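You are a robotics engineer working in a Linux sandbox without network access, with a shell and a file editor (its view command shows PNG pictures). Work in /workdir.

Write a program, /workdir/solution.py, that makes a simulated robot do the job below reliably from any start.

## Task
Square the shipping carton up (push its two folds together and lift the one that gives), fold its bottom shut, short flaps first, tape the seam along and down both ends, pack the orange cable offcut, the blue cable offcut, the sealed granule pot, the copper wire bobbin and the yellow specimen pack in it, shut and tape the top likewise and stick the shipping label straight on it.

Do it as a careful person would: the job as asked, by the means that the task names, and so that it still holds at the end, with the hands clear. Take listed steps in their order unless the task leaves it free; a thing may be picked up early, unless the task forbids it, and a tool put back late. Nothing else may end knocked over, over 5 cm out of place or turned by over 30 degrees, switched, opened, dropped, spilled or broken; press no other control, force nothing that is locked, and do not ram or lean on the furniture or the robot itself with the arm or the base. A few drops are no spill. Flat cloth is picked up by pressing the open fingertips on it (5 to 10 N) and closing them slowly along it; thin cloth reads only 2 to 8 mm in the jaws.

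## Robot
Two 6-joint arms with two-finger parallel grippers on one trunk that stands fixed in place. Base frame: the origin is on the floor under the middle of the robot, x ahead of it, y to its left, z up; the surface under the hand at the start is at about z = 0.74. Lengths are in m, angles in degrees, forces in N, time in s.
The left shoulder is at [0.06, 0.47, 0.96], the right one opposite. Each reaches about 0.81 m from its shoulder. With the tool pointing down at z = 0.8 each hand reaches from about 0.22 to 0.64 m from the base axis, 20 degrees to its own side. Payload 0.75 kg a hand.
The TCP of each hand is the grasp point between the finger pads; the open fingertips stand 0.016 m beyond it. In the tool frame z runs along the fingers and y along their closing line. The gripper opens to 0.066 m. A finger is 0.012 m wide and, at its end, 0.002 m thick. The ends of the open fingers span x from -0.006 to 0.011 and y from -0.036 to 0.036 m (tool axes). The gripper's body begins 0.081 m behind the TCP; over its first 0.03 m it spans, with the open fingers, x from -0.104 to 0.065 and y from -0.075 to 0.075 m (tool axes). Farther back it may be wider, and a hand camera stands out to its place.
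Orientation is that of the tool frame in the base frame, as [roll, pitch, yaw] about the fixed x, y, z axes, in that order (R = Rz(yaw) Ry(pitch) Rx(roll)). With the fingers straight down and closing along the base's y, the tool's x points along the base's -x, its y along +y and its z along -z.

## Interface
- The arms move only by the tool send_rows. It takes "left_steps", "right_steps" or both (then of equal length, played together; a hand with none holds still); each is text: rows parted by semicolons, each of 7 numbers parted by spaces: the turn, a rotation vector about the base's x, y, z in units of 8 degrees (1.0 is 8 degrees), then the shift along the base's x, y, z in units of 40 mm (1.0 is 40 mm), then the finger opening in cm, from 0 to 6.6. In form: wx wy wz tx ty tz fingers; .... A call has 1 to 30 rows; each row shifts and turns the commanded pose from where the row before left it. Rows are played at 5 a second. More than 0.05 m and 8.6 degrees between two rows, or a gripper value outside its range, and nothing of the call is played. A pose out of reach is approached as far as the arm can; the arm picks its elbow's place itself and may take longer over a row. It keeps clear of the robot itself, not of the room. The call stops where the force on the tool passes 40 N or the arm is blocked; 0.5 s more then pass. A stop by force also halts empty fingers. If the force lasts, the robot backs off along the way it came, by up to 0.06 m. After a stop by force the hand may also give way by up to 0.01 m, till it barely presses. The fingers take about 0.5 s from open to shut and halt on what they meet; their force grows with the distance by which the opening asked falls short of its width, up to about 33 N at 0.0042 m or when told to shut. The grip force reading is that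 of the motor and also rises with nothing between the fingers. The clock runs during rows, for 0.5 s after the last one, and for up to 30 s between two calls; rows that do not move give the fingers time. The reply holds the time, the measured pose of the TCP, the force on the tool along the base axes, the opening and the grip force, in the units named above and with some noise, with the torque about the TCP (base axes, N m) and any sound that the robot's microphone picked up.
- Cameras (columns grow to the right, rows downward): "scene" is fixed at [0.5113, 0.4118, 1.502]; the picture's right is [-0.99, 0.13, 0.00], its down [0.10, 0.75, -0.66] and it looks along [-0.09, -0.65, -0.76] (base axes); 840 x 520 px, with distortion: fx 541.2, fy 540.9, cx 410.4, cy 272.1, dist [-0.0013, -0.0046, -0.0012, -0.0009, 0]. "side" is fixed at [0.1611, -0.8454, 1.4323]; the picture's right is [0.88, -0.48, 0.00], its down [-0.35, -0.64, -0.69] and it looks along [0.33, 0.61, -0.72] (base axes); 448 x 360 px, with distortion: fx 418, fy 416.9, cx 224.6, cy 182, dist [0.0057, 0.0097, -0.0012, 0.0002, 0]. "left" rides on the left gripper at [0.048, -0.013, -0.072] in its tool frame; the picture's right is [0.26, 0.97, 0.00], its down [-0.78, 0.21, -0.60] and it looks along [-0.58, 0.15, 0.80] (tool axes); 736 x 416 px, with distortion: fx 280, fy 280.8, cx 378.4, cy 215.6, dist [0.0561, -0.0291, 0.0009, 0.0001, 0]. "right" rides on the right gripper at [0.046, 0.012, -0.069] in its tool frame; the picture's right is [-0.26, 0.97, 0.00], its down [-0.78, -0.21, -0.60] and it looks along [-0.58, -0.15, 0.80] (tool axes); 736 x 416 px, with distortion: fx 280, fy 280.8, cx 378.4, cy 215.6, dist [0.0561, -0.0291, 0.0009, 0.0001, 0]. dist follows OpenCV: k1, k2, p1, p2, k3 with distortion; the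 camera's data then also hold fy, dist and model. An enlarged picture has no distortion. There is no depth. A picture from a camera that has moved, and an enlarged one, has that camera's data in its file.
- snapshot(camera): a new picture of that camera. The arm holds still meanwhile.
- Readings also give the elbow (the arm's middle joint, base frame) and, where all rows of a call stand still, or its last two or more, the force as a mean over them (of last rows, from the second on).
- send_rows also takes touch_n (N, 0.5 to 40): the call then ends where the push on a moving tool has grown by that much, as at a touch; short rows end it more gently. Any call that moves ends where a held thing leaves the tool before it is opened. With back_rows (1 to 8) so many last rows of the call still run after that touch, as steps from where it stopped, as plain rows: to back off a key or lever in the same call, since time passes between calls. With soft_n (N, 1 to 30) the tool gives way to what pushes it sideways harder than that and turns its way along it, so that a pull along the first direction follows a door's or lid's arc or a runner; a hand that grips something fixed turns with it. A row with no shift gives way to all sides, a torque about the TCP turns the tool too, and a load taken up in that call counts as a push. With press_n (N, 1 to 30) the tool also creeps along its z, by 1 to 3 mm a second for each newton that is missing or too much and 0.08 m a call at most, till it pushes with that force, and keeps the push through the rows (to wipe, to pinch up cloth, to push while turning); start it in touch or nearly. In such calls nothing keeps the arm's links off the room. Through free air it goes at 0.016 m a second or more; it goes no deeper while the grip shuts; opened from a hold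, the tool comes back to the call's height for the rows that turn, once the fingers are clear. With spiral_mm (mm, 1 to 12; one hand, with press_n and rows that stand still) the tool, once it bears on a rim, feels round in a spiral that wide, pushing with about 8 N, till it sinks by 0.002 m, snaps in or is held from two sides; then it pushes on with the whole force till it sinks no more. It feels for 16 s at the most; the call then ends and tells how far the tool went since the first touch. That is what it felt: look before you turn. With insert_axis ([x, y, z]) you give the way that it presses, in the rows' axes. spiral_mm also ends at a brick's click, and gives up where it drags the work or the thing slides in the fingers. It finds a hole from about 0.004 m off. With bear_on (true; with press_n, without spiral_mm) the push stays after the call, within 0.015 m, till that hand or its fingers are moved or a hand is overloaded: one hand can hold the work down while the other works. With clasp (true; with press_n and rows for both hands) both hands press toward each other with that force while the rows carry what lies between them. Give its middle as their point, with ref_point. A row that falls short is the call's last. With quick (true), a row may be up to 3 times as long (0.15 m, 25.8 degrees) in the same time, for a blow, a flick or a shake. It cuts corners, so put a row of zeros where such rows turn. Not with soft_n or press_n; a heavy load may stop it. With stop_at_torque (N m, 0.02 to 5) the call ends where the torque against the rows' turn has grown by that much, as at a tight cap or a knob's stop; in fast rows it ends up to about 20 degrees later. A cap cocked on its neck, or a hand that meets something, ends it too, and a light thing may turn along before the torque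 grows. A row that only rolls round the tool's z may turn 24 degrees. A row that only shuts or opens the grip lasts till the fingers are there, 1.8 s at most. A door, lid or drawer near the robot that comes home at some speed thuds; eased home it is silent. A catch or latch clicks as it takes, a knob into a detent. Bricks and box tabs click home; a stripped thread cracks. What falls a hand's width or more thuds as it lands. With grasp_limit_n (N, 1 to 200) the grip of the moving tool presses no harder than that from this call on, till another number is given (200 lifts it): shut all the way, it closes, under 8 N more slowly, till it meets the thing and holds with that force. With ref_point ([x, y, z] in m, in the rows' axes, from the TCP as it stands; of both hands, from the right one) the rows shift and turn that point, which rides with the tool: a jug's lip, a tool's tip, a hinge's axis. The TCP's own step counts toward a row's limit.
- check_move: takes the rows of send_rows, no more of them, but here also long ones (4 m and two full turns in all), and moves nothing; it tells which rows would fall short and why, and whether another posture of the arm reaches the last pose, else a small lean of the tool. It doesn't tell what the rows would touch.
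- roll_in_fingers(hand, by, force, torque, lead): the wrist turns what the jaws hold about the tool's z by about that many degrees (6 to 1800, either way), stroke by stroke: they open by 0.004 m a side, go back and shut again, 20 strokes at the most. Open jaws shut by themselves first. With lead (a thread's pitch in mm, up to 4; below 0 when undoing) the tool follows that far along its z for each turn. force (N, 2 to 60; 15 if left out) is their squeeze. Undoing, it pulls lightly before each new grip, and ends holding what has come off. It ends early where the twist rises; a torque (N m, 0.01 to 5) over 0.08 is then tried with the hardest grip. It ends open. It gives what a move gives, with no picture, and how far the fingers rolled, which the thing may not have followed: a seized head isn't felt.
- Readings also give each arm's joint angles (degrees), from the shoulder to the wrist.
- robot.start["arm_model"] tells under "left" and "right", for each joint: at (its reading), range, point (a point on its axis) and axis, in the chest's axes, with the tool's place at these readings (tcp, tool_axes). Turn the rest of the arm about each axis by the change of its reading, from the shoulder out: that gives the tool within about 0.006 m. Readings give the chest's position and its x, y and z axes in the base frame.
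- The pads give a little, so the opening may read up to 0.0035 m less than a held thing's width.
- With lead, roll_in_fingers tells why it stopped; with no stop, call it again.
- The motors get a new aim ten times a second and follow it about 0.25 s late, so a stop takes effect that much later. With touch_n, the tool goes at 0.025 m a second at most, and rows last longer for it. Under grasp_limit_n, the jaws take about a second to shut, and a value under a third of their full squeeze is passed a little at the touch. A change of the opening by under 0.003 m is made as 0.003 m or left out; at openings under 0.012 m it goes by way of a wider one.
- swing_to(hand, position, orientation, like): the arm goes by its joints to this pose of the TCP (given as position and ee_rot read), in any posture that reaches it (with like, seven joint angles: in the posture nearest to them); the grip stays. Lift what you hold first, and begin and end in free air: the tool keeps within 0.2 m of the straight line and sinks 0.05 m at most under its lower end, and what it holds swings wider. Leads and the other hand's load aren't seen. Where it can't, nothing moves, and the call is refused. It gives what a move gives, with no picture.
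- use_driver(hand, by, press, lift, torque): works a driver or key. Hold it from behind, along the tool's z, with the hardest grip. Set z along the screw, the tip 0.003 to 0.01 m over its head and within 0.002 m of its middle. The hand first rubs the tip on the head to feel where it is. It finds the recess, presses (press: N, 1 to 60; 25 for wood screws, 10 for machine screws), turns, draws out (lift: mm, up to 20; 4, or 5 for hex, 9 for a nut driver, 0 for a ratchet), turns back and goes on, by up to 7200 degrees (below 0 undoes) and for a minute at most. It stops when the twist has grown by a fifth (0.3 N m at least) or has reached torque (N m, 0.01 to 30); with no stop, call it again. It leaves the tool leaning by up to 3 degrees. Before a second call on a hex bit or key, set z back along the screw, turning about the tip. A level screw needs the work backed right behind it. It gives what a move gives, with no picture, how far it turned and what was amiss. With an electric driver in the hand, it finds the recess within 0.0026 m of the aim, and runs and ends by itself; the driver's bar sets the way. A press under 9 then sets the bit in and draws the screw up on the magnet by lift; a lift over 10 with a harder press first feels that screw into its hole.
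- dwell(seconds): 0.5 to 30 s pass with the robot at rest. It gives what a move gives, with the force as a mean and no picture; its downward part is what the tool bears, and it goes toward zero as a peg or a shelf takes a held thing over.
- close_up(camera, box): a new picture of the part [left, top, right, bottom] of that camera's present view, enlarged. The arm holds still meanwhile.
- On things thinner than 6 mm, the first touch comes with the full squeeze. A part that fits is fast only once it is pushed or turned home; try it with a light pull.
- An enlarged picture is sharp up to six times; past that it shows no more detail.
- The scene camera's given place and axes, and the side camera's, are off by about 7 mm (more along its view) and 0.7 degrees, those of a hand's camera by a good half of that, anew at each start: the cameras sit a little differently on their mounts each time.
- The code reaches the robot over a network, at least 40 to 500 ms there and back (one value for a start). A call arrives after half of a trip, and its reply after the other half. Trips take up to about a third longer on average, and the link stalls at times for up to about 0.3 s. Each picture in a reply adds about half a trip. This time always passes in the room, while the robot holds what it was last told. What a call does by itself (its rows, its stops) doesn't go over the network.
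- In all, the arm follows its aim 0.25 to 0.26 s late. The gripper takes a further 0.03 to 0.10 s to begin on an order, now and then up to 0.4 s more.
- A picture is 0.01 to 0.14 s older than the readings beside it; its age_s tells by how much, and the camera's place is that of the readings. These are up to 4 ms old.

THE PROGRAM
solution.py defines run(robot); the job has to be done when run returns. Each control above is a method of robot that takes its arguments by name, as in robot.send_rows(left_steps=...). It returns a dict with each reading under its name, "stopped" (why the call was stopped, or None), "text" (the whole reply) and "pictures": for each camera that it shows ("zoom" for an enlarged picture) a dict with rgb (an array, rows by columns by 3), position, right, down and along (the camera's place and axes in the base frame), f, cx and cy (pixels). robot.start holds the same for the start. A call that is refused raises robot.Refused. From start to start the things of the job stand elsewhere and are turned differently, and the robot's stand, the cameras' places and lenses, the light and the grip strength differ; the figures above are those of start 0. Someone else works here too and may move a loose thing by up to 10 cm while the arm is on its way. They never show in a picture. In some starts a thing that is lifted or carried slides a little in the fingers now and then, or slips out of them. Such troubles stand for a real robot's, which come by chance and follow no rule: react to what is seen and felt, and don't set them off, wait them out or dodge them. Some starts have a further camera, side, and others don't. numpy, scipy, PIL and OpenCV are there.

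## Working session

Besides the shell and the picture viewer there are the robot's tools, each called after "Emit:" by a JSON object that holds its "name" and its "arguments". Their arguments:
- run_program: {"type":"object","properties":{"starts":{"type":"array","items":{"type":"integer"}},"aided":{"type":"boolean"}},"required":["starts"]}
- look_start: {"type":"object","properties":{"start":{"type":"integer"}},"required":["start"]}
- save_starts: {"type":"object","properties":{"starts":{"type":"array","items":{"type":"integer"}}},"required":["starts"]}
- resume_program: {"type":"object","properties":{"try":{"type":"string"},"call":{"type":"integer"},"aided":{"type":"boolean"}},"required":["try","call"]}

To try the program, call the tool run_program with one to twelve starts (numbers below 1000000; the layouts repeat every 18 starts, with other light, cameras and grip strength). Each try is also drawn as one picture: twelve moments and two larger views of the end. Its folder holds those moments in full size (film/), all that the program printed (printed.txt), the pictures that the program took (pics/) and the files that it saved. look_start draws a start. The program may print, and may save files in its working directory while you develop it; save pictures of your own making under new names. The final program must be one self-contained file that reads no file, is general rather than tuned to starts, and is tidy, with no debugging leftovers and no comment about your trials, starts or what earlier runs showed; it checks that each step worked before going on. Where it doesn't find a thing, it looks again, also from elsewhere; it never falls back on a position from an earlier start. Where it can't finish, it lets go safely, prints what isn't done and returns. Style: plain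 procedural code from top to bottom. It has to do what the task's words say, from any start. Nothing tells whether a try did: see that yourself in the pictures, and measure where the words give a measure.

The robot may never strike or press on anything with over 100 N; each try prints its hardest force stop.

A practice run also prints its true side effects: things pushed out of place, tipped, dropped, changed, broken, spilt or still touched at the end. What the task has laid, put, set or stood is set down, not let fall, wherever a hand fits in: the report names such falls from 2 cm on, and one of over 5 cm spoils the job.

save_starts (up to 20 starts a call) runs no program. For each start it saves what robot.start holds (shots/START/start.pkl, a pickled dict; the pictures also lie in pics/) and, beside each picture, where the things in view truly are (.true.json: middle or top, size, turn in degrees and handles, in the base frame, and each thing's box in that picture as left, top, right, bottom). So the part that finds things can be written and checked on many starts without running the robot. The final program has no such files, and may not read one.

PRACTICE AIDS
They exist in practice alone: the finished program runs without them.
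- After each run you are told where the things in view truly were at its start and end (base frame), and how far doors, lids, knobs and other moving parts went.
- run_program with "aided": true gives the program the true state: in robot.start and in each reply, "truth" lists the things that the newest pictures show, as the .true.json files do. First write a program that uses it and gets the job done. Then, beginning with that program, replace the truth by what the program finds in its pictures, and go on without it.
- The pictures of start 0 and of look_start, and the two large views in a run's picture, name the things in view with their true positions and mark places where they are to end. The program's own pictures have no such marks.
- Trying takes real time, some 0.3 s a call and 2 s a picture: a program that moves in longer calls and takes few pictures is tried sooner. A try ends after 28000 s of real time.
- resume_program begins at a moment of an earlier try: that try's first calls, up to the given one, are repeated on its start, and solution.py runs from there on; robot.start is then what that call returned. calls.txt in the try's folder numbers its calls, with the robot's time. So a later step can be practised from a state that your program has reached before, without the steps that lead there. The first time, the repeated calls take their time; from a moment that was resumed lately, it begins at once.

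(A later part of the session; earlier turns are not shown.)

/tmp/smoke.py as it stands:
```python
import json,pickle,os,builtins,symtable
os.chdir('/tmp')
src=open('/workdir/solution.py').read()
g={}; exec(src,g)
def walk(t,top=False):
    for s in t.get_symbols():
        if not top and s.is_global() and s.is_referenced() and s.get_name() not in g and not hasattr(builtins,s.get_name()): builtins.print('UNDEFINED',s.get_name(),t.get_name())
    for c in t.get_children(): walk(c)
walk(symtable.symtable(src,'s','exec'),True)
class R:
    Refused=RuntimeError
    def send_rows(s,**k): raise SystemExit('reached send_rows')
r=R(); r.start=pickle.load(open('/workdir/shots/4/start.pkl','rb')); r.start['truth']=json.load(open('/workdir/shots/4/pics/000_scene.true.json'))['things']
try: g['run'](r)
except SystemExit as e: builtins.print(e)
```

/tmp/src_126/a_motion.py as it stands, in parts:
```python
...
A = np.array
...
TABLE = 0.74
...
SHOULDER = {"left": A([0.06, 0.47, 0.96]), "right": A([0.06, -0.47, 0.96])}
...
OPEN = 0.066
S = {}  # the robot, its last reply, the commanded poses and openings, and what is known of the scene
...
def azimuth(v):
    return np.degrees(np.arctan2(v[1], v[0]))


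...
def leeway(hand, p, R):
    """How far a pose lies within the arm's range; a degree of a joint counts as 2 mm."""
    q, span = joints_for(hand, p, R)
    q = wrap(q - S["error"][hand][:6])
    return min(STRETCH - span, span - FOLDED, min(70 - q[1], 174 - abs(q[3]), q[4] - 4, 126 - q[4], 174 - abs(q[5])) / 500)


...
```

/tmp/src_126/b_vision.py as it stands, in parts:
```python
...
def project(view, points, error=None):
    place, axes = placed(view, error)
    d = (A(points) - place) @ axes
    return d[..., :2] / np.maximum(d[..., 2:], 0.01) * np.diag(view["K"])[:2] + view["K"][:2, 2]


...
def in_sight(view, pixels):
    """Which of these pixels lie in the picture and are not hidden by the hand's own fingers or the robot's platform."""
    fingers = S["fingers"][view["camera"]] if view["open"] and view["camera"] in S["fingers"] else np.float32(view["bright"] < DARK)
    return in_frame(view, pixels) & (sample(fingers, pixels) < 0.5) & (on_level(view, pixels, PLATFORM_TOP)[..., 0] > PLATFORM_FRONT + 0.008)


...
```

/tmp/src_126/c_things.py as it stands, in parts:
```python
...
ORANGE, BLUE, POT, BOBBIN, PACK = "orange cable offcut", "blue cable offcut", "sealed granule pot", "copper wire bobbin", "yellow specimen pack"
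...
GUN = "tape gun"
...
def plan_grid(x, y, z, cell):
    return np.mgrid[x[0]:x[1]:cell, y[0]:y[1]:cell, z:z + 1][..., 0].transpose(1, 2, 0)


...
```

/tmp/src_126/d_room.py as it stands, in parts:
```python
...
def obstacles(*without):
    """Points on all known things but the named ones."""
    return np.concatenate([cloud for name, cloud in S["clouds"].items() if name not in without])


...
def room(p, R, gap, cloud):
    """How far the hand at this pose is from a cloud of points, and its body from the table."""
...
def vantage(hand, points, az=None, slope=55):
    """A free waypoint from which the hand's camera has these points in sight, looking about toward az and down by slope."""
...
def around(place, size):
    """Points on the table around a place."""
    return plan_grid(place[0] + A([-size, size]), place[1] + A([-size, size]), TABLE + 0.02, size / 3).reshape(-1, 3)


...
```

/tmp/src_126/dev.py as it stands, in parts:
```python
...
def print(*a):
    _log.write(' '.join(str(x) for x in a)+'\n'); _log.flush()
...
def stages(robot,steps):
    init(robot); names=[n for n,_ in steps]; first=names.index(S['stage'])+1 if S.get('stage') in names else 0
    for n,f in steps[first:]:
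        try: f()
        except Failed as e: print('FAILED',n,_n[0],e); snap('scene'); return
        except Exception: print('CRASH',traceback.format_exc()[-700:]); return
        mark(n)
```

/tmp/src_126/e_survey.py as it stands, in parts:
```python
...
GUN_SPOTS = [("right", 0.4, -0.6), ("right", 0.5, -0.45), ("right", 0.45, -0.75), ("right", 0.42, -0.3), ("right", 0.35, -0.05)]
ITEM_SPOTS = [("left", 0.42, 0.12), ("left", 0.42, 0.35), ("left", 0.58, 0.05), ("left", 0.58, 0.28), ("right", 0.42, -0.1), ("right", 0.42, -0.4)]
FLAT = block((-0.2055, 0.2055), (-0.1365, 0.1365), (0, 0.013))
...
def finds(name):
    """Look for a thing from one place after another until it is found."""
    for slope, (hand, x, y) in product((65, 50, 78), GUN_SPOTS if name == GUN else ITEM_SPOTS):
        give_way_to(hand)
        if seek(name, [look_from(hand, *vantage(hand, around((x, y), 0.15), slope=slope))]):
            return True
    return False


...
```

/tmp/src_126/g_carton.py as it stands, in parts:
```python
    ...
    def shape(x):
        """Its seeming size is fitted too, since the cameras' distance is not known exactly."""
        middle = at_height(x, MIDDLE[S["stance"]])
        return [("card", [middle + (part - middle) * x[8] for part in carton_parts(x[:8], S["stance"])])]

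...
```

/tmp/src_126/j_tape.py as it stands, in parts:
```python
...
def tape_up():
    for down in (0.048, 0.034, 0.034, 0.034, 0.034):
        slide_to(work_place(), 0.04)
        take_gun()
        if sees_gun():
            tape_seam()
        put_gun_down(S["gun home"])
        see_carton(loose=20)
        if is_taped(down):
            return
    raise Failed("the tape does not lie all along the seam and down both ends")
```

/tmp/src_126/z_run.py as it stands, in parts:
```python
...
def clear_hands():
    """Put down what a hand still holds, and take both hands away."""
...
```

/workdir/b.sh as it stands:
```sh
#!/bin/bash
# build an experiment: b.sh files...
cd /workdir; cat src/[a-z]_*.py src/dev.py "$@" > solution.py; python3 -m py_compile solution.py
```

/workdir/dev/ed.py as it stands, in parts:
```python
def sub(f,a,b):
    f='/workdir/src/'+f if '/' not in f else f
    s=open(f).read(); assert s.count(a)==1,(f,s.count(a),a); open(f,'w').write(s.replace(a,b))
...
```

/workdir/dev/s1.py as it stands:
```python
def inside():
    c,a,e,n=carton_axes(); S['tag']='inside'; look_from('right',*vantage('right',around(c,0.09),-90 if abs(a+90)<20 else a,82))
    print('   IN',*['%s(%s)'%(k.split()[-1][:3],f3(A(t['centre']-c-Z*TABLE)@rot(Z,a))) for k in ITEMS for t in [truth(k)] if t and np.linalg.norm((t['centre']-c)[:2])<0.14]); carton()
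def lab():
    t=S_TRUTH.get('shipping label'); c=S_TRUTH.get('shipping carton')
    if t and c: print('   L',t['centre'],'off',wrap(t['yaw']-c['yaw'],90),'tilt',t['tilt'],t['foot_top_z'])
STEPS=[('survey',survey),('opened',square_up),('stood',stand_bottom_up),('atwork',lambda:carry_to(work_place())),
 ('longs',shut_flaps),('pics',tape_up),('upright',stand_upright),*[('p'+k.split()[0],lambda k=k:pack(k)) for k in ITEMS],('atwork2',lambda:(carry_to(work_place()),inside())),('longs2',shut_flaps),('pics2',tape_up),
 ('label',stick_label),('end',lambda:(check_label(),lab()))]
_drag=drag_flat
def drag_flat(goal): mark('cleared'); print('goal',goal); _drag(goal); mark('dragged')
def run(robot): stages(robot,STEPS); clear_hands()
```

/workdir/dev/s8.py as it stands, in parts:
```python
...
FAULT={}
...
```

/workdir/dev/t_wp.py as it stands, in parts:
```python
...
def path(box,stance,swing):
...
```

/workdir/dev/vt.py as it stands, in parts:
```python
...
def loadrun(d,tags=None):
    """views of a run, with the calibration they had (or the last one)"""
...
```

View /tmp/m1.png

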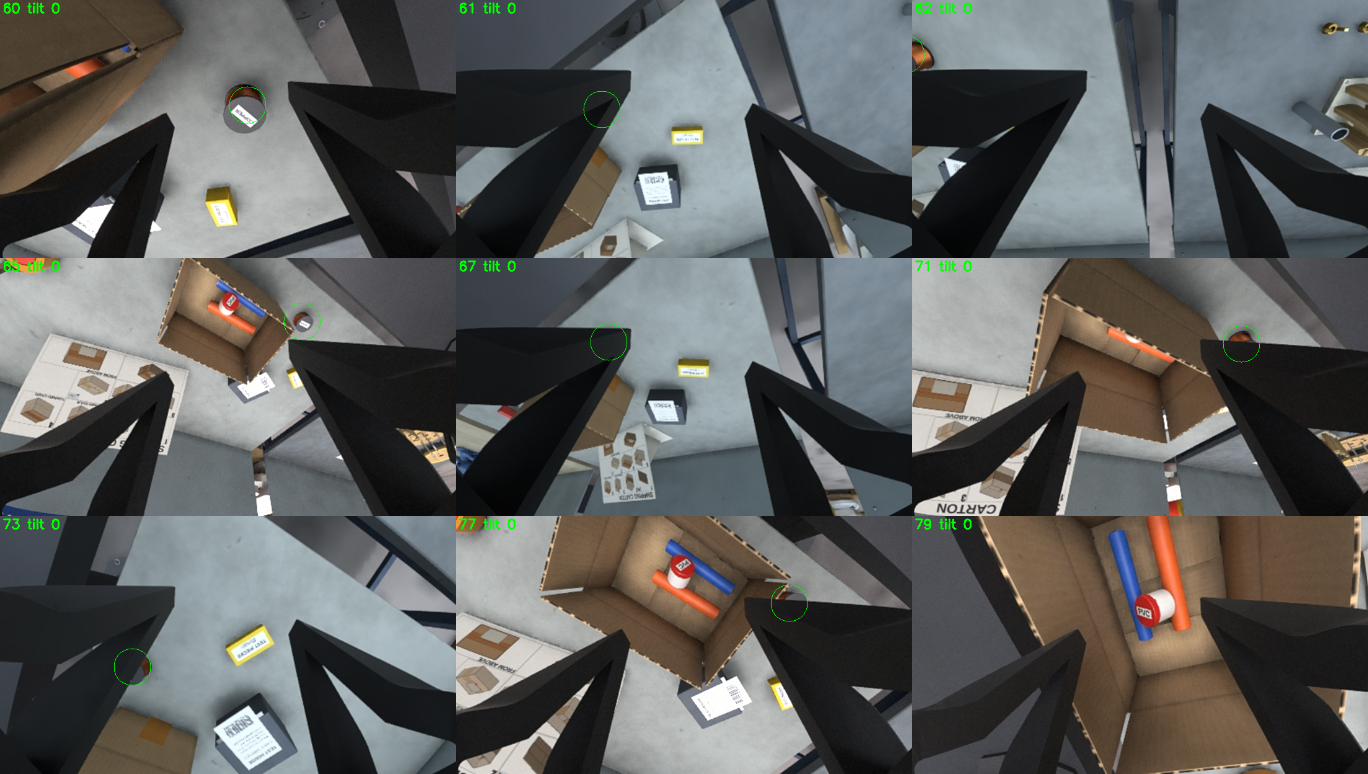

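```bash
cd /workdir && sed -n '/^def view_of/,/^# ------.*fitting/p' src/b_vision.py; cat > /tmp/t3.py <<'E'
exec(open('/workdir/dev/vt.py').read())
sts=pickle.load(open('/workdir/runs/125_start243/state2.pkl','rb'))
st=[v for v in sts.values() if v['stage']=='psealed'][0]; S.update(st)
g=plan_grid((0.24,0.72),(-0.46,0.42),TABLE+0.03,0.02)
def cover(spots,ways):
    c=np.zeros(g.shape[:2],int)
    for (slope,turn),(hand,x,y) in product(ways,spots):
        p,R,_=vantage(hand,around((x,y),0.15),azimuth(A([x,y,0])-SHOULDER[hand])+turn,slope); eye=S['eye'][hand]
        v=dict(eye,given=(p+R@eye['given'][0],R@eye['given'][1]))
        ok=np.linalg.norm(g-v['given'][0],axis=2)<0.42
        for d in product((-0.025,0.025),(-0.025,0.025),(0,)): ok&=in_sight(v,project(v,g+d))
        c+=ok
    print('\n'.join(''.join('.' if k==0 else str(min(k,9)) for k in r) for r in c)); print(c.shape,g[0,0],g[-1,-1],(c==0).mean())
cover(ITEM_SPOTS,[(65,0),(50,0),(78,0)])
cover([("right",0.3,0.02),("left",0.3,0.0)]+ITEM_SPOTS,[(65,0),(50,0),(78,0)])
cover([("right",0.3,0.02),("left",0.3,0.0)]+ITEM_SPOTS,[(65,0),(50,30),(78,-30)])
E
python /tmp/t3.py
```

```text
def view_of(camera, picture):
    """A picture without its distortion, with the camera's data and, for a hand's camera, that hand's reading."""
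    K = A([[picture["f"], 0, picture["cx"]], [0, picture.get("fy", picture["f"]), picture["cy"]], [0, 0, 1]])
    size = picture["rgb"].shape[1::-1]
    maps = cv2.initUndistortRectifyMap(K, A(picture.get("dist", np.zeros(5)), float), None, K, size, cv2.CV_32FC1)
    rgb = cv2.remap(np.ascontiguousarray(picture["rgb"], np.float32), *maps, cv2.INTER_LINEAR, borderMode=cv2.BORDER_REPLICATE)
    view = dict(camera=camera, K=K, size=A(size), given=(A(picture["position"]), A([picture[k] for k in ("right", "down", "along")]).T),
                read=reading(camera) if camera in HANDS else None)
    rgb = cv2.GaussianBlur(rgb, (0, 0), 0.7)
    if camera not in S["grey"]:
        S["grey"][camera] = table_grey(view, rgb)
    view["rgb"] = rgb / S["grey"][camera]
    red, green, blue = np.log(view["rgb"] + 0.04).transpose(2, 0, 1)
    burnt = (rgb[..., :2].min(2) > 246) & (green > blue)  # where red and green are overexposed, only a trace of a warm colour is left
    red, blue = np.where(burnt, (green + 0.03, blue - np.clip(0.3 - green + blue, 0, 1.2 * (green - blue))), (red, blue))
    view.update(hue=np.degrees(np.arctan2(green - blue, red - green)), strength=np.hypot(red - green, green - blue),
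                bright=view["rgb"].max(2), white=np.minimum(green, blue) / 0.3, dull=-np.minimum(green, blue) / 0.3)
    view["open"] = camera in HANDS and opening(camera) > OPEN - 0.004
    return view


def table_grey(view, rgb):
    spots = np.mgrid[0.25:0.62:0.004, -0.7:0.3:0.004, TABLE:TABLE + 1].reshape(3, -1).T
    colours = sample(rgb, project(view, spots)[None])[0]
    steps = np.abs(np.diff(np.log(colours + 5), axis=1))
    return np.median(colours[(steps.max(1) < 0.17) & (colours[:, 1] > 65)], 0).astype(np.float32)


def look(camera):
    return view_of(camera, S["robot"].snapshot(camera=camera)["pictures"][camera])


def placed(view, error=None):
    """The true place and axes of the camera that took a picture."""
    if not view["read"]:
        return view["given"]
    error = S["error"][view["camera"]] if error is None else error
    if view.get("known", (None,))[0] != error.tobytes():
        (p, R), (place, axes) = view["read"], view["given"]
        q, Q = bent(view["camera"], p, R, error[:6], error[6:9])
        view["known"] = error.tobytes(), (q + Q @ R.T @ (place - p + axes @ error[9:12]), Q @ R.T @ axes @ turned(error[12:]))
    return view["known"][1]


def project(view, points, error=None):
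    place, axes = placed(view, error)
    d = (A(points) - place) @ axes
    return d[..., :2] / np.maximum(d[..., 2:], 0.01) * np.diag(view["K"])[:2] + view["K"][:2, 2]


def on_level(view, pixels, z):
    """Where the rays through these pixels meet the height z."""
    place, axes = placed(view)
    flat = (A(pixels, float) - view["K"][:2, 2]) / np.diag(view["K"])[:2]
    rays = flat @ axes[:, :2].T + axes[:, 2]
    return place + rays * (z - place[2]) / np.minimum(rays[..., 2:], -0.02)


def sample(image, pixels):
    return cv2.remap(image, np.float32(np.clip(pixels, -9, 9999)), None, cv2.INTER_LINEAR, borderValue=0)


def in_frame(view, pixels):
    return ((pixels > MARGIN) & (pixels < view["size"] - MARGIN)).all(-1)


def in_sight(view, pixels):
    """Which of these pixels lie in the picture and are not hidden by the hand's own fingers or the robot's platform."""
    fingers = S["fingers"][view["camera"]] if view["open"] and view["camera"] in S["fingers"] else np.float32(view["bright"] < DARK)
    return in_frame(view, pixels) & (sample(fingers, pixels) < 0.5) & (on_level(view, pixels, PLATFORM_TOP)[..., 0] > PLATFORM_FRONT + 0.008)


def ramp(value, at, width):
    return np.clip((value - at) / width + 0.5, 0, 1)


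def likeness(view, colour):
    """How much each pixel looks like a colour, from 0 to 1."""
    if colour not in view:
        first, last, weak, strong, dim = COLOURS[colour]
        off = np.abs(wrap(view["hue"] - (first + last) / 2))
        view[colour] = np.float32(ramp(-off, (first - last) / 2, 8) * ramp(view["strength"], weak, 0.6 * weak)
                                  * ramp(-view["strength"], -strong, 0.15) * ramp(view["bright"], dim, 0.1))
    return view[colour]


# ---------------------------------------------------------------- fitting shapes to outlines
................1222221.111.1113211111111111
...............222222..111111222221......111
322221111....1222221......111334444311112211
333322222223444321..........1222334443212222
222222222244444422.........11122333333331222
22222.1.13344444221.........1112233333333322
22222.122222222222..........1112222222243333
2222212222222222222...1....11111122222243333
22233122222222222222..133.111111112222333333
23333122222222222221111234412221111113433332
333332122222222222111..134445544444445333332
333333112222222221111...33445775444555555555
2333333112222221111.....23334444442355555555
2222333..1.2111111......13333333333754555555
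11111111.................1333333333677544455
11111111..................123333333565555444
111111111...................1233333554443333
1111111.......................11111444333333
..................................2333333333
..................................1223333333
....................................12222222
............................................
............................................
............................................
(24, 44) [ 0.24 -0.46  0.77] [0.7  0.4  0.77] 0.4109848484848485
.............1124667553245545556511111111111
.............1145668855666665665541......111
322221111....2455667655555666777766311112211
33332222222345665545655555556665656643212222
22222222224445675544655555566565655543331222
22222.1.133445675554455555556555555553333322
22222.12222223455544345445455543544433243333
22222122222223555564333444444422444332243333
22233122222223555565223574344422333222333333
23333122222223555552222345534321111113433332
33333212222223455432211234567644444445333332
33333311222223444233211133456875444555555555
23333331122234432231111123445544442355555555
2222333..1.223322221111123444333333754555555
11111111....11111122111111443333333677544455
11111111.....1111122111111233333333565555444
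111111111....1111122111..11.1233333554443333
1111111........11........1....11111444333333
..................................2333333333
..................................1223333333
....................................12222222
............................................
............................................
............................................
(24, 44) [ 0.24 -0.46  0.77] [0.7  0.4  0.77] 0.29734848484848486
1111121122232223554544323334332211......1122
22222222222322235557766655554433342111222222
32233333433433456668877777666654455333333322
33343333432332446666766666666542346542333333
22233222233422344666766666676543444422333333
22233212124231244665566666676453344442333333
22233111112222444666556666577643433333233332
22233111122133454566544544455544433331.23333
22233211221112555664444664455543444443333333
22223...11.112455542333355766655554443543333
22211..11..113445543443456888566565445554433
11111.111.1114443333222256655664444455667555
11111.11...123332222222334555565553555666655
1111111....123322221121224555554333546666644
11111.....112222222211.123555563332456455443
11111.....1112222222111223345553332444444443
11111.....1112222222111123333333322333333332
11111.......111221111.112333111...1223333322
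.....................1111331111...2223332222
.....................11111111111...113321111
....................111111111111.....1111111
....................1111111111111...........
.....................11111111111............
.........................111................
(24, 44) [ 0.24 -0.46  0.77] [0.7  0.4  0.77] 0.2178030303030303
```

```bash
cd /workdir && cat > /tmp/e2.py <<'E'
exec(open('/workdir/dev/ed.py').read())
sub('e_survey.py','''ITEM_SPOTS = [("left", 0.42, 0.12), ("left", 0.42, 0.35), ("left", 0.58, 0.05), ("left", 0.58, 0.28), ("right", 0.42, -0.1), ("right", 0.42, -0.4)]''',
'''ITEM_SPOTS = [("left", 0.42, 0.12), ("left", 0.3, 0), ("left", 0.42, 0.35), ("left", 0.58, 0.05), ("left", 0.58, 0.28),
              ("right", 0.3, 0.02), ("right", 0.42, -0.1), ("right", 0.42, -0.4), ("right", 0.6, -0.25)]''')
sub('e_survey.py','''    for slope, (hand, x, y) in product((65, 50, 78), GUN_SPOTS if name == GUN else ITEM_SPOTS):
        give_way_to(hand)
        if seek(name, [look_from(hand, *vantage(hand, around((x, y), 0.15), slope=slope))]):''',
'''    for (slope, turn), (hand, x, y) in product(((65, 0), (50, 30), (78, -30)), GUN_SPOTS if name == GUN else ITEM_SPOTS):
        give_way_to(hand)
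        if seek(name, [look_from(hand, *vantage(hand, around((x, y), 0.15), azimuth(A([x, y, 0]) - SHOULDER[hand]) + turn, slope))]):''')
sub('j_tape.py','for down in (0.048, 0.034, 0.034, 0.034, 0.034):','for down in [0.048] + 7 * [0.034]:')
E
python /tmp/e2.py; python dev/chk.py; cat >> /tmp/t3.py <<'E'
print('NEW'); cover(ITEM_SPOTS,[(65,0),(50,30),(78,-30)])
def look_from(hand,p,R,gap=OPEN): print(hand,np.round(p,2),'az %d'%azimuth(-R[:,0]),'tilt %d'%np.degrees(np.arccos(-R[2,2])),'leeway %.3f'%leeway(hand,p,R),'room %.3f'%room(p,R,OPEN,obstacles()))
def seek(*a): return False
def give_way_to(h): pass
print(finds(BOBBIN),finds(GUN))
g=plan_grid((0.24,0.72),(-0.86,0.1),TABLE+0.03,0.02)
cover(GUN_SPOTS,[(65,0),(50,0),(78,0)]); cover(GUN_SPOTS,[(65,0),(50,30),(78,-30)])
E
sed -i '/^cover(\[("right",0.3/d;/^cover(ITEM_SPOTS,\[(65,0),(50,0)/d' /tmp/t3.py; python /tmp/t3.py; grep -n "^def azimuth" -A3 src/a_motion.py; cat dev/s8.py
```

```text
unused [] lines 2007 longest 168
NEW
1111121122232223554544323334332211......1122
22222222222322235557766655554433342111222222
32233333433433456668877777666654455333333322
33343333432332446666766666666542346542333333
22233222233422344666766666676543444422333333
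22233212124231244665566666676453344442333333
22233111112222444666556666577643433333233332
22233111122133454566544544455544433331.23333
22233211221113555664444664455543444443333333
33323...11.223455542433355766655554443543333
33322112321235556654553456888566565445554433
22222244434446665444332256655664444455667555
33344344333455553333333334555565553555666655
34444443333324433332232324555554333546666644
44444333334322222222121223555563332456455443
33334333333212222222111223345553332444444443
33334333323212222222111123333333322333333332
233243332222111221111.112333111...1223333322
1111322222221........1111331111...2223332222
....222222222........11111111111...113321111
....2222222221......111111111111.....1111111
...122222222221.....1111111111111...........
...1222222222211.....11111111111............
..112222222222211........111................
(24, 44) [ 0.24 -0.46  0.77] [0.7  0.4  0.77] 0.11458333333333333
left [0.3  0.23 1.1 ] az -44 tilt 0 leeway 0.049 room 0.100
left [0.23 0.1  1.04] az -62 tilt 8 leeway 0.046 room 0.100
left [0.31 0.39 1.  ] az -18 tilt 0 leeway 0.092 room 0.100
left [0.43 0.16 1.07] az -38 tilt 8 leeway 0.054 room 0.100
left [0.47 0.33 1.05] az -20 tilt 0 leeway 0.059 room 0.100
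right [ 0.3  -0.11  0.99] az 93 tilt 8 leeway 0.068 room 0.039
right [ 0.27 -0.27  1.22] az 45 tilt 7 leeway 0.022 room 0.100
right [ 0.26 -0.44  1.11] az 11 tilt 7 leeway 0.058 room 0.100
right [ 0.51 -0.3   0.99] az 22 tilt 9 leeway 0.042 room 0.045
left [0.21 0.18 1.01] az -14 tilt 14 leeway 0.107 room 0.100
left [0.25 0.14 0.95] az -77 tilt 6 leeway 0.118 room 0.100
left [0.23 0.33 0.95] az 11 tilt 6 leeway 0.115 room 0.100
left [0.42 0.06 0.95] az -8 tilt 6 leeway 0.037 room 0.088
left [0.38 0.31 1.  ] az -5 tilt 6 leeway 0.103 room 0.100
right [ 0.31 -0.24  1.06] az 93 tilt 14 leeway 0.091 room 0.100
right [ 0.33 -0.44  1.06] az 75 tilt 31 leeway 0.079 room 0.100
right [ 0.23 -0.5   1.01] az 26 tilt 14 leeway 0.094 room 0.095
right [ 0.42 -0.4   1.06] az 37 tilt 14 leeway 0.100 room 0.100
left [0.39 0.18 1.01] az -74 tilt 21 leeway 0.024 room 0.100
left [0.29 0.05 0.94] az -92 tilt 12 leeway 0.052 room 0.054
left [0.36 0.41 1.13] az -48 tilt 14 leeway 0.020 room 0.100
left [0.44 0.15 1.08] az -38 tilt 6 leeway 0.025 room 0.100
left [0.48 0.37 1.11] az -35 tilt 3 leeway 0.024 room 0.100
right [ 0.24 -0.05  1.01] az 33 tilt 21 leeway 0.021 room 0.048
right [ 0.36 -0.15  1.01] az 15 tilt 14 leeway 0.046 room 0.053
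right [ 0.34 -0.4   1.01] az -18 tilt 21 leeway 0.056 room 0.048
right [ 0.51 -0.28  1.  ] az 7 tilt 12 leeway 0.022 room 0.054
right [ 0.27 -0.57  1.05] az -20 tilt 8 leeway 0.060 room 0.100
right [ 0.35 -0.5   1.11] az 2 tilt 0 leeway 0.053 room 0.100
right [ 0.37 -0.66  0.99] az -65 tilt 8 leeway 0.079 room 0.100
right [ 0.29 -0.39  1.05] az 25 tilt 0 leeway 0.072 room 0.100
right [ 0.25 -0.18  1.11] az 40 tilt 0 leeway 0.051 room 0.100
right [ 0.2  -0.65  1.  ] az 9 tilt 6 leeway 0.096 room 0.100
right [ 0.37 -0.58  0.95] az 32 tilt 6 leeway 0.120 room 0.100
right [ 0.21 -0.8   1.06] az 9 tilt 22 leeway 0.076 room 0.100
right [ 0.24 -0.58  1.16] az 55 tilt 21 leeway 0.026 room 0.100
right [ 0.34 -0.38  1.16] az 85 tilt 21 leeway 0.049 room 0.100
right [ 0.35 -0.56  1.13] az -50 tilt 14 leeway 0.022 room 0.100
right [ 0.45 -0.46  1.01] az -27 tilt 21 leeway 0.041 room 0.083
right [ 0.39 -0.71  1.01] az -65 tilt 21 leeway 0.037 room 0.100
right [ 0.34 -0.34  1.07] az -4 tilt 14 leeway 0.043 room 0.100
right [ 0.31 -0.11  1.01] az 25 tilt 21 leeway 0.028 room 0.048
False False
...1223665543332221............11443432.........
...22225565433333221......1111146665553.........
...122357765433333223111122344566665544.........
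111133356777543444434543334444556654442.........
2222233567775578877665544444332222222211........
22222355677797885675776554454222222221111.......
2222225666789777555556886666522222221111111.....
22233447777999876666667778774222222111111111....
222344456788998856666655886662121.111111111111..
222334444566899764553444455542....11111111111111
222333423435787532432433334432....11111111111111
2223331223335773111113333332222...11111111111111
22233211221235421111.22222222222...111111111111.
22232111..11223211111222222222111..11111111111..
222211......1242211112222221111111.1111111111...
1212........1132211112111111111111.11111111.....
111.........112222111221111111111..11111........
11...........122221112211111111.................
.1...........12111111111.1......................
.............221111111111.......................
.............211111111111.......................
.............1111111111111......................
.............11111111111111.....................
............111111111111111.....................
(24, 48) [ 0.24 -0.86  0.77] [0.7  0.08 0.77] 0.3402777777777778
1111113444444333321122222311111223322211........
1111111444454333332222222233322333322211........
11111124445553322222433333333344333221111.......
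4444433444555333333443222343333344211111........
4334344555545454433444333444422222221111........
33333455554444443344555444433222222211111.......
33333445444443344445555534332..1.222111111......
22222334444444444444444443322....1111111111.....
22222233445555353443443343222....11111111111....
222222344555553433332333333221...111111111111...
22223331142356332222223333332....1111111111111..
22233311111145432221221232322....1111111111111..
2223311111224432222221...11222...11111111111111.
2233111111223432222221......111..1111111111111..
22211111.11134422222211......111.111111111111...
1211111..111344222222111......111.111111111.....
..1111...1113442222221111......11...............
...11.....11244222222111........1...............
...........114432222111.........................
............144322221...........................
.............4322221............................
..............111111............................
................1111............................
...................1............................
(24, 48) [ 0.24 -0.86  0.77] [0.7  0.08 0.77] 0.3802083333333333
46:def azimuth(v):
47-    return np.degrees(np.arctan2(v[1], v[0]))
48-
49-
import json
def _layout(robot):
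    mine={t['name']:A(t['centre']) for t in robot.start.get('truth',[]) if t['name'] in ITEMS}
    for k in (4,6,9):
        ts={t['name']:A(t['centre']) for f in glob.glob('/workdir/shots/%d/pics/*.true.json'%k) for t in (lambda j:j if isinstance(j,list) else j['things'])(json.load(open(f))) if t['name'] in ITEMS}
        com=[n for n in mine if n in ts and n in ITEMS]
        if com and max(np.abs(mine[n]-ts[n]).max() for n in com)<0.003: return k
FAULT={}
_take2=take; _hold_on=hold_on; _put_in2=put_in
def take(hand,name,R):
    global hold_on
    f=FAULT.get(name)
    if hand=='right' and f and f[0]=='slide' and S['stance']=='upright':
        d=heading(S['at'][name][2])*f[1]
        hold_on=lambda n,pl,Q:(lambda p,Q:(p+d,Q))(*_hold_on(n,pl,Q))
        try: r=_take2(hand,name,R)
        finally: hold_on=_hold_on
        if r:
            k=d@pose(hand)[1]; S['held']=S['held']+k; S['load'][hand]=S['load'][hand]+k; del FAULT[name]; print('  FORCED slide',name)
        return r
    return _take2(hand,name,R)
def put_in(name):
    f=FAULT.get(name)
    if f and f[0]=='drop':
        del FAULT[name]; way=route('right',*way_in(name,0)[0]); go(right=way[:max(1,int(len(way)*f[1]))]); grip('right',OPEN); grip('right',0); print('  FORCED drop',name,f3(fingertips('right')))
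    return _put_in2(name)
wrapf('fell_in',lambda a,r:print('  FELL IN',_n[0],a[0],r)); wrapf('make_room',lambda a,r:print('  ROOM',_n[0],a,r))
def run(robot):
    S['stance']=None
    k=_layout(robot); print('layout',k)
    FAULT.update({4:{ORANGE:('slide',0.035),POT:('drop',1)},6:{BLUE:('drop',0.3),PACK:('slide',0.02)},9:{ORANGE:('drop',1),BOBBIN:('drop',0.2)}}.get(k,{}))
    stages(robot,STEPS); clear_hands()
```

```bash
cd /workdir && grep -n MARK runs/125_start243/log.txt; grep -n "dwell" runs/125_start243/calls.txt | tr '\n' ';'; cat > dev/s9.py <<'E'
def run(robot):
    FAULT.update({BOBBIN:('drop',0.2),PACK:('drop',0.5)})
    stages(robot,[s for s in STEPS[:13]]); clear_hands()
E
./b.sh dev/s1.py dev/s8.py dev/s9.py
```

```text
3:MARK survey call 29 t= 76.0
10:MARK cleared call 83 t= 178.7
14:MARK dragged call 92 t= 195.5
17:MARK opened call 110 t= 269.4
20:MARK stood call 128 t= 310.1
23:MARK atwork call 138 t= 336.6
28:MARK longs call 171 t= 430.7
33:MARK pics call 227 t= 608.3
38:MARK upright call 269 t= 691.5
46:MARK porange call 320 t= 803.5
52:MARK pblue call 358 t= 887.9
59:MARK psealed call 396 t= 970.4
67:MARK pcopper call 486 t= 1146.8
75:MARK pyellow call 524 t= 1232.6
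80:MARK atwork2 call 537 t= 1269.5
29:29 76.0 s dwell;83:83 178.7 s dwell;92:92 195.5 s dwell;104:104 254.2 s dwell;110:110 269.4 s dwell;128:128 310.1 s dwell;138:138 336.6 s dwell;149:149 386.6 s dwell;165:165 420.5 s dwell;171:171 430.7 s dwell;227:227 608.3 s dwell;269:269 691.5 s dwell;320:320 803.5 s dwell;358:358 887.9 s dwell;396:396 970.4 s dwell;486:486 1146.8 s dwell;524:524 1232.6 s dwell;537:537 1269.5 s dwell;548:548 1323.8 s dwell;
```

Emit:
{"name": "resume_program", "arguments": {"try": "125_start243", "call": 396, "aided": true}}

```text
start 243: the program ran to its end; ended at 1366 s after 182 calls; force stops 0; side effects: ship orange was dropped, not set down; ship pack was dropped, not set down; orange cable offcut was let fall 21 cm into its place; yellow specimen pack was let fall 24 cm into its place; picture: runs/127_start243/film.png
truly, at the start (base frame, m): shipping carton middle [0.42, -0.266, 0.742], turned -82.0 degrees; orange cable offcut middle [0.316, -0.094, 0.754], turned 11.0 degrees; shipping carton inside top [0.376, -0.272, 0.828], turned -82.0 degrees; blue cable offcut middle [0.381, 0.009, 0.752], turned -168.0 degrees; sealed granule pot middle [0.254, 0.07, 0.76], turned 144.0 degrees; copper wire bobbin middle [0.339, 0.16, 0.758], turned -112.0 degrees; yellow specimen pack middle [0.46, 0.145, 0.754], turned -30.0 degrees; shipping label middle [0.531, -0.001, 0.815], turned -116.0 degrees; shipping carton back bottom flap middle [0.35, -0.447, 0.752], turned to 0.0 degrees (shut 90.0, open 0.0); shipping carton back wall middle [0.443, -0.435, 0.752], turned to 178.0 degrees (shut 90.0, open 0.0); shipping carton front bottom flap middle [0.327, -0.279, 0.742], turned to 0.0 degrees (shut 90.0,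 open 0.0); shipping carton left bottom flap middle [0.326, -0.243, 0.749], turned to 0.0 degrees (shut 90.0, open 0.0); shipping carton left wall middle [0.416, -0.231, 0.749], turned to 2.0 degrees (shut 90.0, open 0.0); shipping carton right bottom flap middle [0.358, -0.481, 0.745], turned to -0.0 degrees (shut 90.0, open 0.0); shipping carton right wall middle [0.447, -0.47, 0.745], turned to 2.0 degrees (shut 90.0, open 0.0); shipping carton back top flap middle [0.536, -0.422, 0.752], turned to 0.0 degrees (shut 90.0, open 0.0)
truly, at the end (base frame, m): shipping carton middle [0.463, -0.215, 0.792], turned -91.0 degrees; orange cable offcut middle [0.387, -0.186, 0.762], turned -87.0 degrees; shipping carton inside top [0.376, -0.214, 0.749], turned -91.0 degrees; blue cable offcut middle [0.322, -0.188, 0.761], turned 83.0 degrees; sealed granule pot middle [0.352, -0.22, 0.765], turned -15.0 degrees; copper wire bobbin middle [0.443, -0.216, 0.767], turned 89.0 degrees; yellow specimen pack middle [0.286, -0.035, 0.761], turned -131.0 degrees; shipping label middle [0.531, -0.001, 0.815], turned -116.0 degrees; shipping carton right top flap middle [0.375, -0.336, 0.883], turned to -0.1 degrees (shut 90.0, open 0.0); shipping carton right wall middle [0.374, -0.336, 0.793], turned to 89.3 degrees (shut 90.0, open 0.0); red tape gun middle [0.434, -0.667, 0.769], turned -12.0 degrees; shipping carton back top flap middle [0.291, -0.214, 0.888], turned to 0.7 degrees (shut 90.0, open 0.0); shipping carton front top flap middle [0.464, -0.215, 0.886], turned to -0.6 degrees (shut 90.0, open 0.0); shipping carton right bottom flap middle [0.374, -0.293, 0.746], turned to 89.7 degrees (shut 90.0, open 0.0); shipping carton back wall middle [0.289, -0.214, 0.794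], turned to 90.7 degrees (shut 90.0, open 0.0)
truly, parts that move: shipping carton back bottom flap turns from 90 (shut) to 0 (open) degrees: 0 at the start, 0 to 90.3 on the way, 89.9 at the end; shipping carton back wall turns from 90 (shut) to 0 (open) degrees: 178 at the start, 45 to 178 on the way, 90.7 at the end; shipping carton front bottom flap turns from 90 (shut) to 0 (open) degrees: 0 at the start, 0 to 90.3 on the way, 89.3 at the end; shipping carton left bottom flap turns from 90 (shut) to 0 (open) degrees: 0 at the start, -30 to 144.7 on the way, 89.7 at the end; shipping carton left wall turns from 90 (shut) to 0 (open) degrees: 2 at the start, 2 to 135 on the way, 89.3 at the end; shipping carton right bottom flap turns from 90 (shut) to 0 (open) degrees: -0 at the start, -32.3 to 149.2 on the way, 89.7 at the end; shipping carton right wall turns from 90 (shut) to 0 (open) degrees: 2 at the start, 2 to 135 on the way, 89.3 at the end; shipping carton back top flap turns from 90 (shut) to 0 (open) degrees: 0 at the start, 0 to 1.4 on the way, 0.7 at the end
```

```bash
cd /workdir; cat runs/127_start243/log.txt; python - <<'E'
exec(open('/workdir/dev/vt.py').read())
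V=loadrun('127_start243')
ims=[]
for i,v in enumerate(V):
    print(i,v['tag'],os.path.basename(v['file']),[(t['centre'],t['tilt']) for n,t in v['truth'].items() if n in('copper wire bobbin','yellow specimen pack')])
for i in range(len(V)-12,len(V)):
    v=V[i]; im=cv2.imread(v['file'])
    for n in (BOBBIN,PACK):
        if n in v['truth']: q=project(v,A([v['truth'][n]['centre']]))[0]; cv2.circle(im,tuple(np.int32(q)),30,(0,255,0),1)
    cv2.putText(im,'%d %s'%(i,v['tag']),(4,20),0,0.7,(0,255,0),2); ims.append(cv2.resize(im,None,fx=0.6,fy=0.6))
cv2.imwrite('/tmp/m1.png',np.vstack([np.hstack(ims[i:i+3]) for i in (0,3,6,9)]))
E
```

```text
resumed 125_start243 0.0005 psealed
  [8] take left copper wir True tilt 0 gap 42.5
  set left 296 0 96 True
  [25] take right copper wir True tilt 0 gap 42.8
    ~ 27 thud
  FORCED drop copper wire bobbin 302 11 930
  NOT IN 30 copper wire bobbin
  FELL IN 38 copper wire bobbin False
  [47] take right copper wir True tilt 0 gap 42.2
  BOX 51 upright 376 -215 -92 0 8 0 -2 1 131/149
   T  C(461 -215 794) yaw-91 W=89 fb=89
MARK pcopper call 60 t= 1105.9
  [69] take left yellow spe True tilt 0 gap 40.1
  set left 296 0 60 True
  [85] take right yellow spe True tilt 15 gap 41.8
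    ~ 88 thud
  FORCED drop yellow specimen pack 330 -53 1007
  NOT IN 91 yellow specimen pack
FAILED pyellow 179 the yellow specimen pack was not found
0 take 452_left.png [([0.339, 0.16, 0.758], 0), ([0.46, 0.145, 0.754], 0)]
1 take 468_right.png [([0.294, 0.005, 0.758], 0), ([0.46, 0.145, 0.754], 0)]
2 fell_in 485_left.png [([0.296, 0.012, 0.758], 0), ([0.46, 0.145, 0.754], 0)]
3 fell_in 488_left.png [([0.296, 0.012, 0.758], 0), ([0.46, 0.145, 0.754], 0)]
4 take 491_right.png [([0.296, 0.012, 0.758], 0), ([0.46, 0.145, 0.754], 0)]
5 sees_carton 502_left.png [([0.377, -0.213, 0.977], 3), ([0.46, 0.145, 0.754], 0)]
6 take 514_left.png [([0.443, -0.216, 0.767], 90), ([0.46, 0.145, 0.754], 0)]
7 take 531_right.png [([0.443, -0.216, 0.767], 90), ([0.287, 0.005, 0.754], 0)]
8 fell_in 549_left.png [([0.443, -0.216, 0.767], 90), ([0.286, -0.035, 0.761], 90)]
9 fell_in 552_left.png [([0.443, -0.216, 0.767], 90), ([0.286, -0.035, 0.761], 90)]
10 fell_in 555_left.png [([0.443, -0.216, 0.767], 90), ([0.286, -0.035, 0.761], 90)]
11 fell_in 558_left.png [([0.443, -0.216, 0.767], 90), ([0.286, -0.035, 0.761], 90)]
12 fell_in 561_left.png [([0.443, -0.216, 0.767], 90), ([0.286, -0.035, 0.761], 90)]
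13 fell_in 564_right.png [([0.443, -0.216, 0.767], 90), ([0.286, -0.035, 0.761], 90)]
14 fell_in 567_right.png [([0.443, -0.216, 0.767], 90), ([0.286, -0.035, 0.761], 90)]
15 fell_in 570_right.png [([0.443, -0.216, 0.767], 90), ([0.286, -0.035, 0.761], 90)]
16 fell_in 573_right.png [([0.443, -0.216, 0.767], 90), ([0.286, -0.035, 0.761], 90)]
17 fell_in 576_left.png [([0.443, -0.216, 0.767], 90), ([0.286, -0.035, 0.761], 90)]
18 fell_in 580_left.png [([0.443, -0.216, 0.767], 90), ([0.286, -0.035, 0.761], 90)]
19 fell_in 583_left.png [([0.443, -0.216, 0.767], 90), ([0.286, -0.035, 0.761], 90)]
20 fell_in 586_left.png [([0.443, -0.216, 0.767], 90), ([0.286, -0.035, 0.761], 90)]
21 fell_in 589_left.png [([0.443, -0.216, 0.767], 90), ([0.286, -0.035, 0.761], 90)]
22 fell_in 592_right.png [([0.443, -0.216, 0.767], 90), ([0.286, -0.035, 0.761], 90)]
23 fell_in 595_right.png [([0.443, -0.216, 0.767], 90), ([0.286, -0.035, 0.761], 90)]
24 fell_in 598_right.png [([0.443, -0.216, 0.767], 90), ([0.286, -0.035, 0.761], 90)]
25 fell_in 601_right.png [([0.443, -0.216, 0.767], 90), ([0.286, -0.035, 0.761], 90)]
26 fell_in 604_left.png [([0.443, -0.216, 0.767], 90), ([0.286, -0.035, 0.761], 90)]
27 fell_in 607_left.png [([0.443, -0.216, 0.767], 90), ([0.286, -0.035, 0.761], 90)]
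28 fell_in 610_left.png [([0.443, -0.216, 0.767], 90), ([0.286, -0.035, 0.761], 90)]
29 fell_in 614_left.png [([0.443, -0.216, 0.767], 90), ([0.286, -0.035, 0.761], 90)]
30 fell_in 617_left.png [([0.443, -0.216, 0.767], 90), ([0.286, -0.035, 0.761], 90)]
31 fell_in 620_right.png [([0.443, -0.216, 0.767], 90), ([0.286, -0.035, 0.761], 90)]
32 fell_in 623_right.png [([0.443, -0.216, 0.767], 90), ([0.286, -0.035, 0.761], 90)]
33 fell_in 626_right.png [([0.443, -0.216, 0.767], 90), ([0.286, -0.035, 0.761], 90)]
34 fell_in 629_right.png [([0.443, -0.216, 0.767], 90), ([0.286, -0.035, 0.761], 90)]
35 fell_in 632_right.png [([0.443, -0.216, 0.767], 90), ([0.286, -0.035, 0.761], 90)]
36 fell_in 634_right.png [([0.443, -0.216, 0.767], 90), ([0.286, -0.035, 0.761], 90)]
```

View /tmp/m1.png

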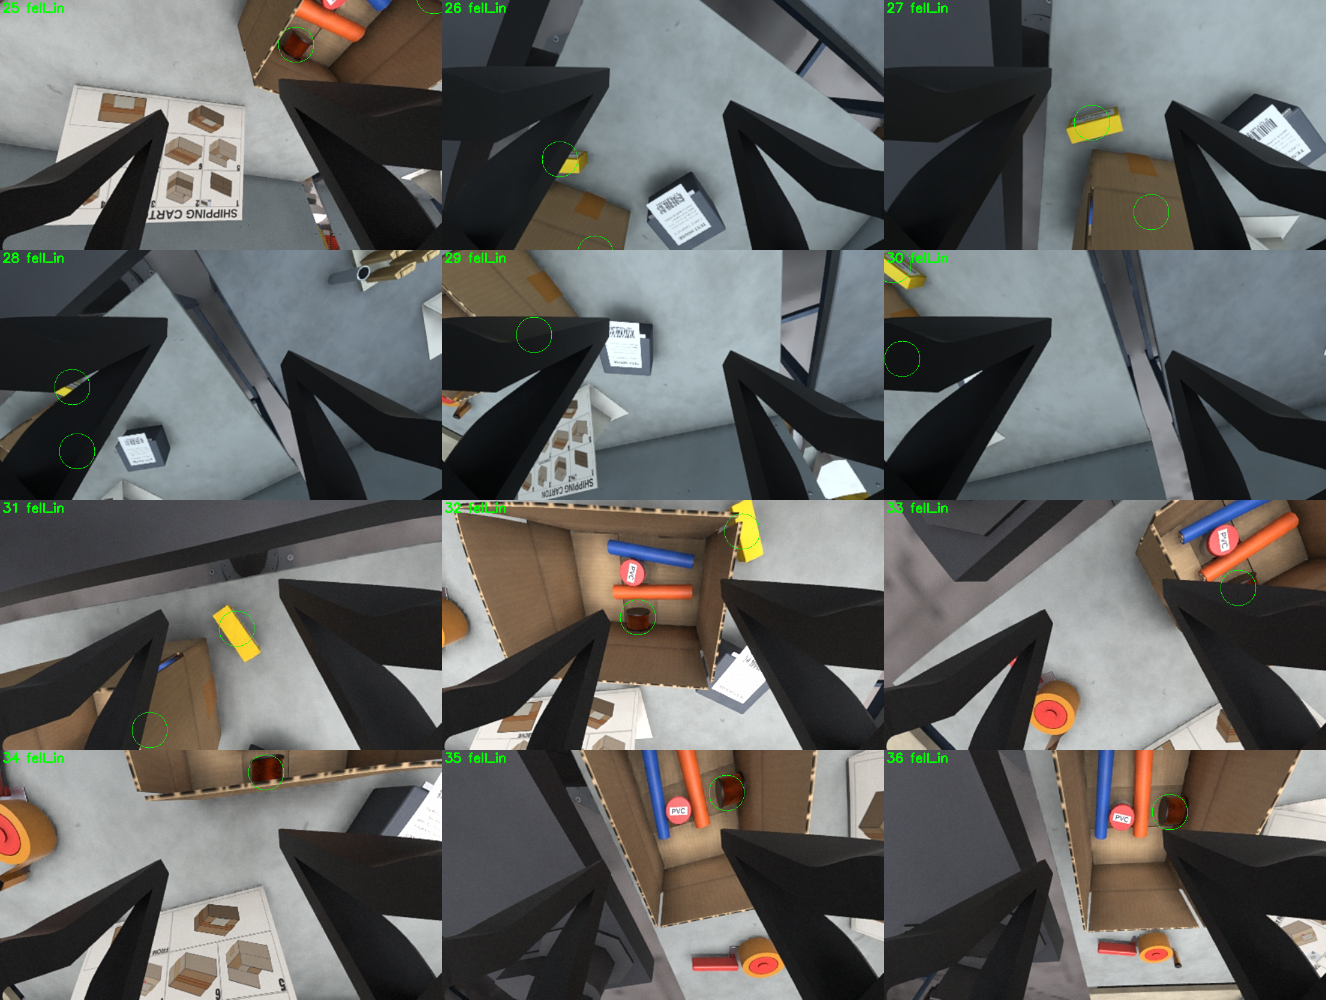

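```bash
cd /workdir && cat src/[a-z]_*.py > solution.py && python -m py_compile solution.py && python /tmp/smoke.py && diff /tmp/solution_126.py solution.py; cp solution.py /tmp/solution_128.py; rm -rf /tmp/src_128; cp -r src /tmp/src_128
```

```text
reached send_rows
837c837,838
< ITEM_SPOTS = [("left", 0.42, 0.12), ("left", 0.42, 0.35), ("left", 0.58, 0.05), ("left", 0.58, 0.28), ("right", 0.42, -0.1), ("right", 0.42, -0.4)]
---
> ITEM_SPOTS = [("left", 0.42, 0.12), ("left", 0.3, 0), ("left", 0.42, 0.35), ("left", 0.58, 0.05), ("left", 0.58, 0.28),
>               ("right", 0.3, 0.02), ("right", 0.42, -0.1), ("right", 0.42, -0.4), ("right", 0.6, -0.25)]
865c866
<     for slope, (hand, x, y) in product((65, 50, 78), GUN_SPOTS if name == GUN else ITEM_SPOTS):
---
>     for (slope, turn), (hand, x, y) in product(((65, 0), (50, 30), (78, -30)), GUN_SPOTS if name == GUN else ITEM_SPOTS):
867c868
<         if seek(name, [look_from(hand, *vantage(hand, around((x, y), 0.15), slope=slope))]):
---
>         if seek(name, [look_from(hand, *vantage(hand, around((x, y), 0.15), azimuth(A([x, y, 0]) - SHOULDER[hand]) + turn, slope))]):
1751c1752
<     for down in (0.048, 0.034, 0.034, 0.034, 0.034):
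---
>     for down in [0.048] + 7 * [0.034]:
```

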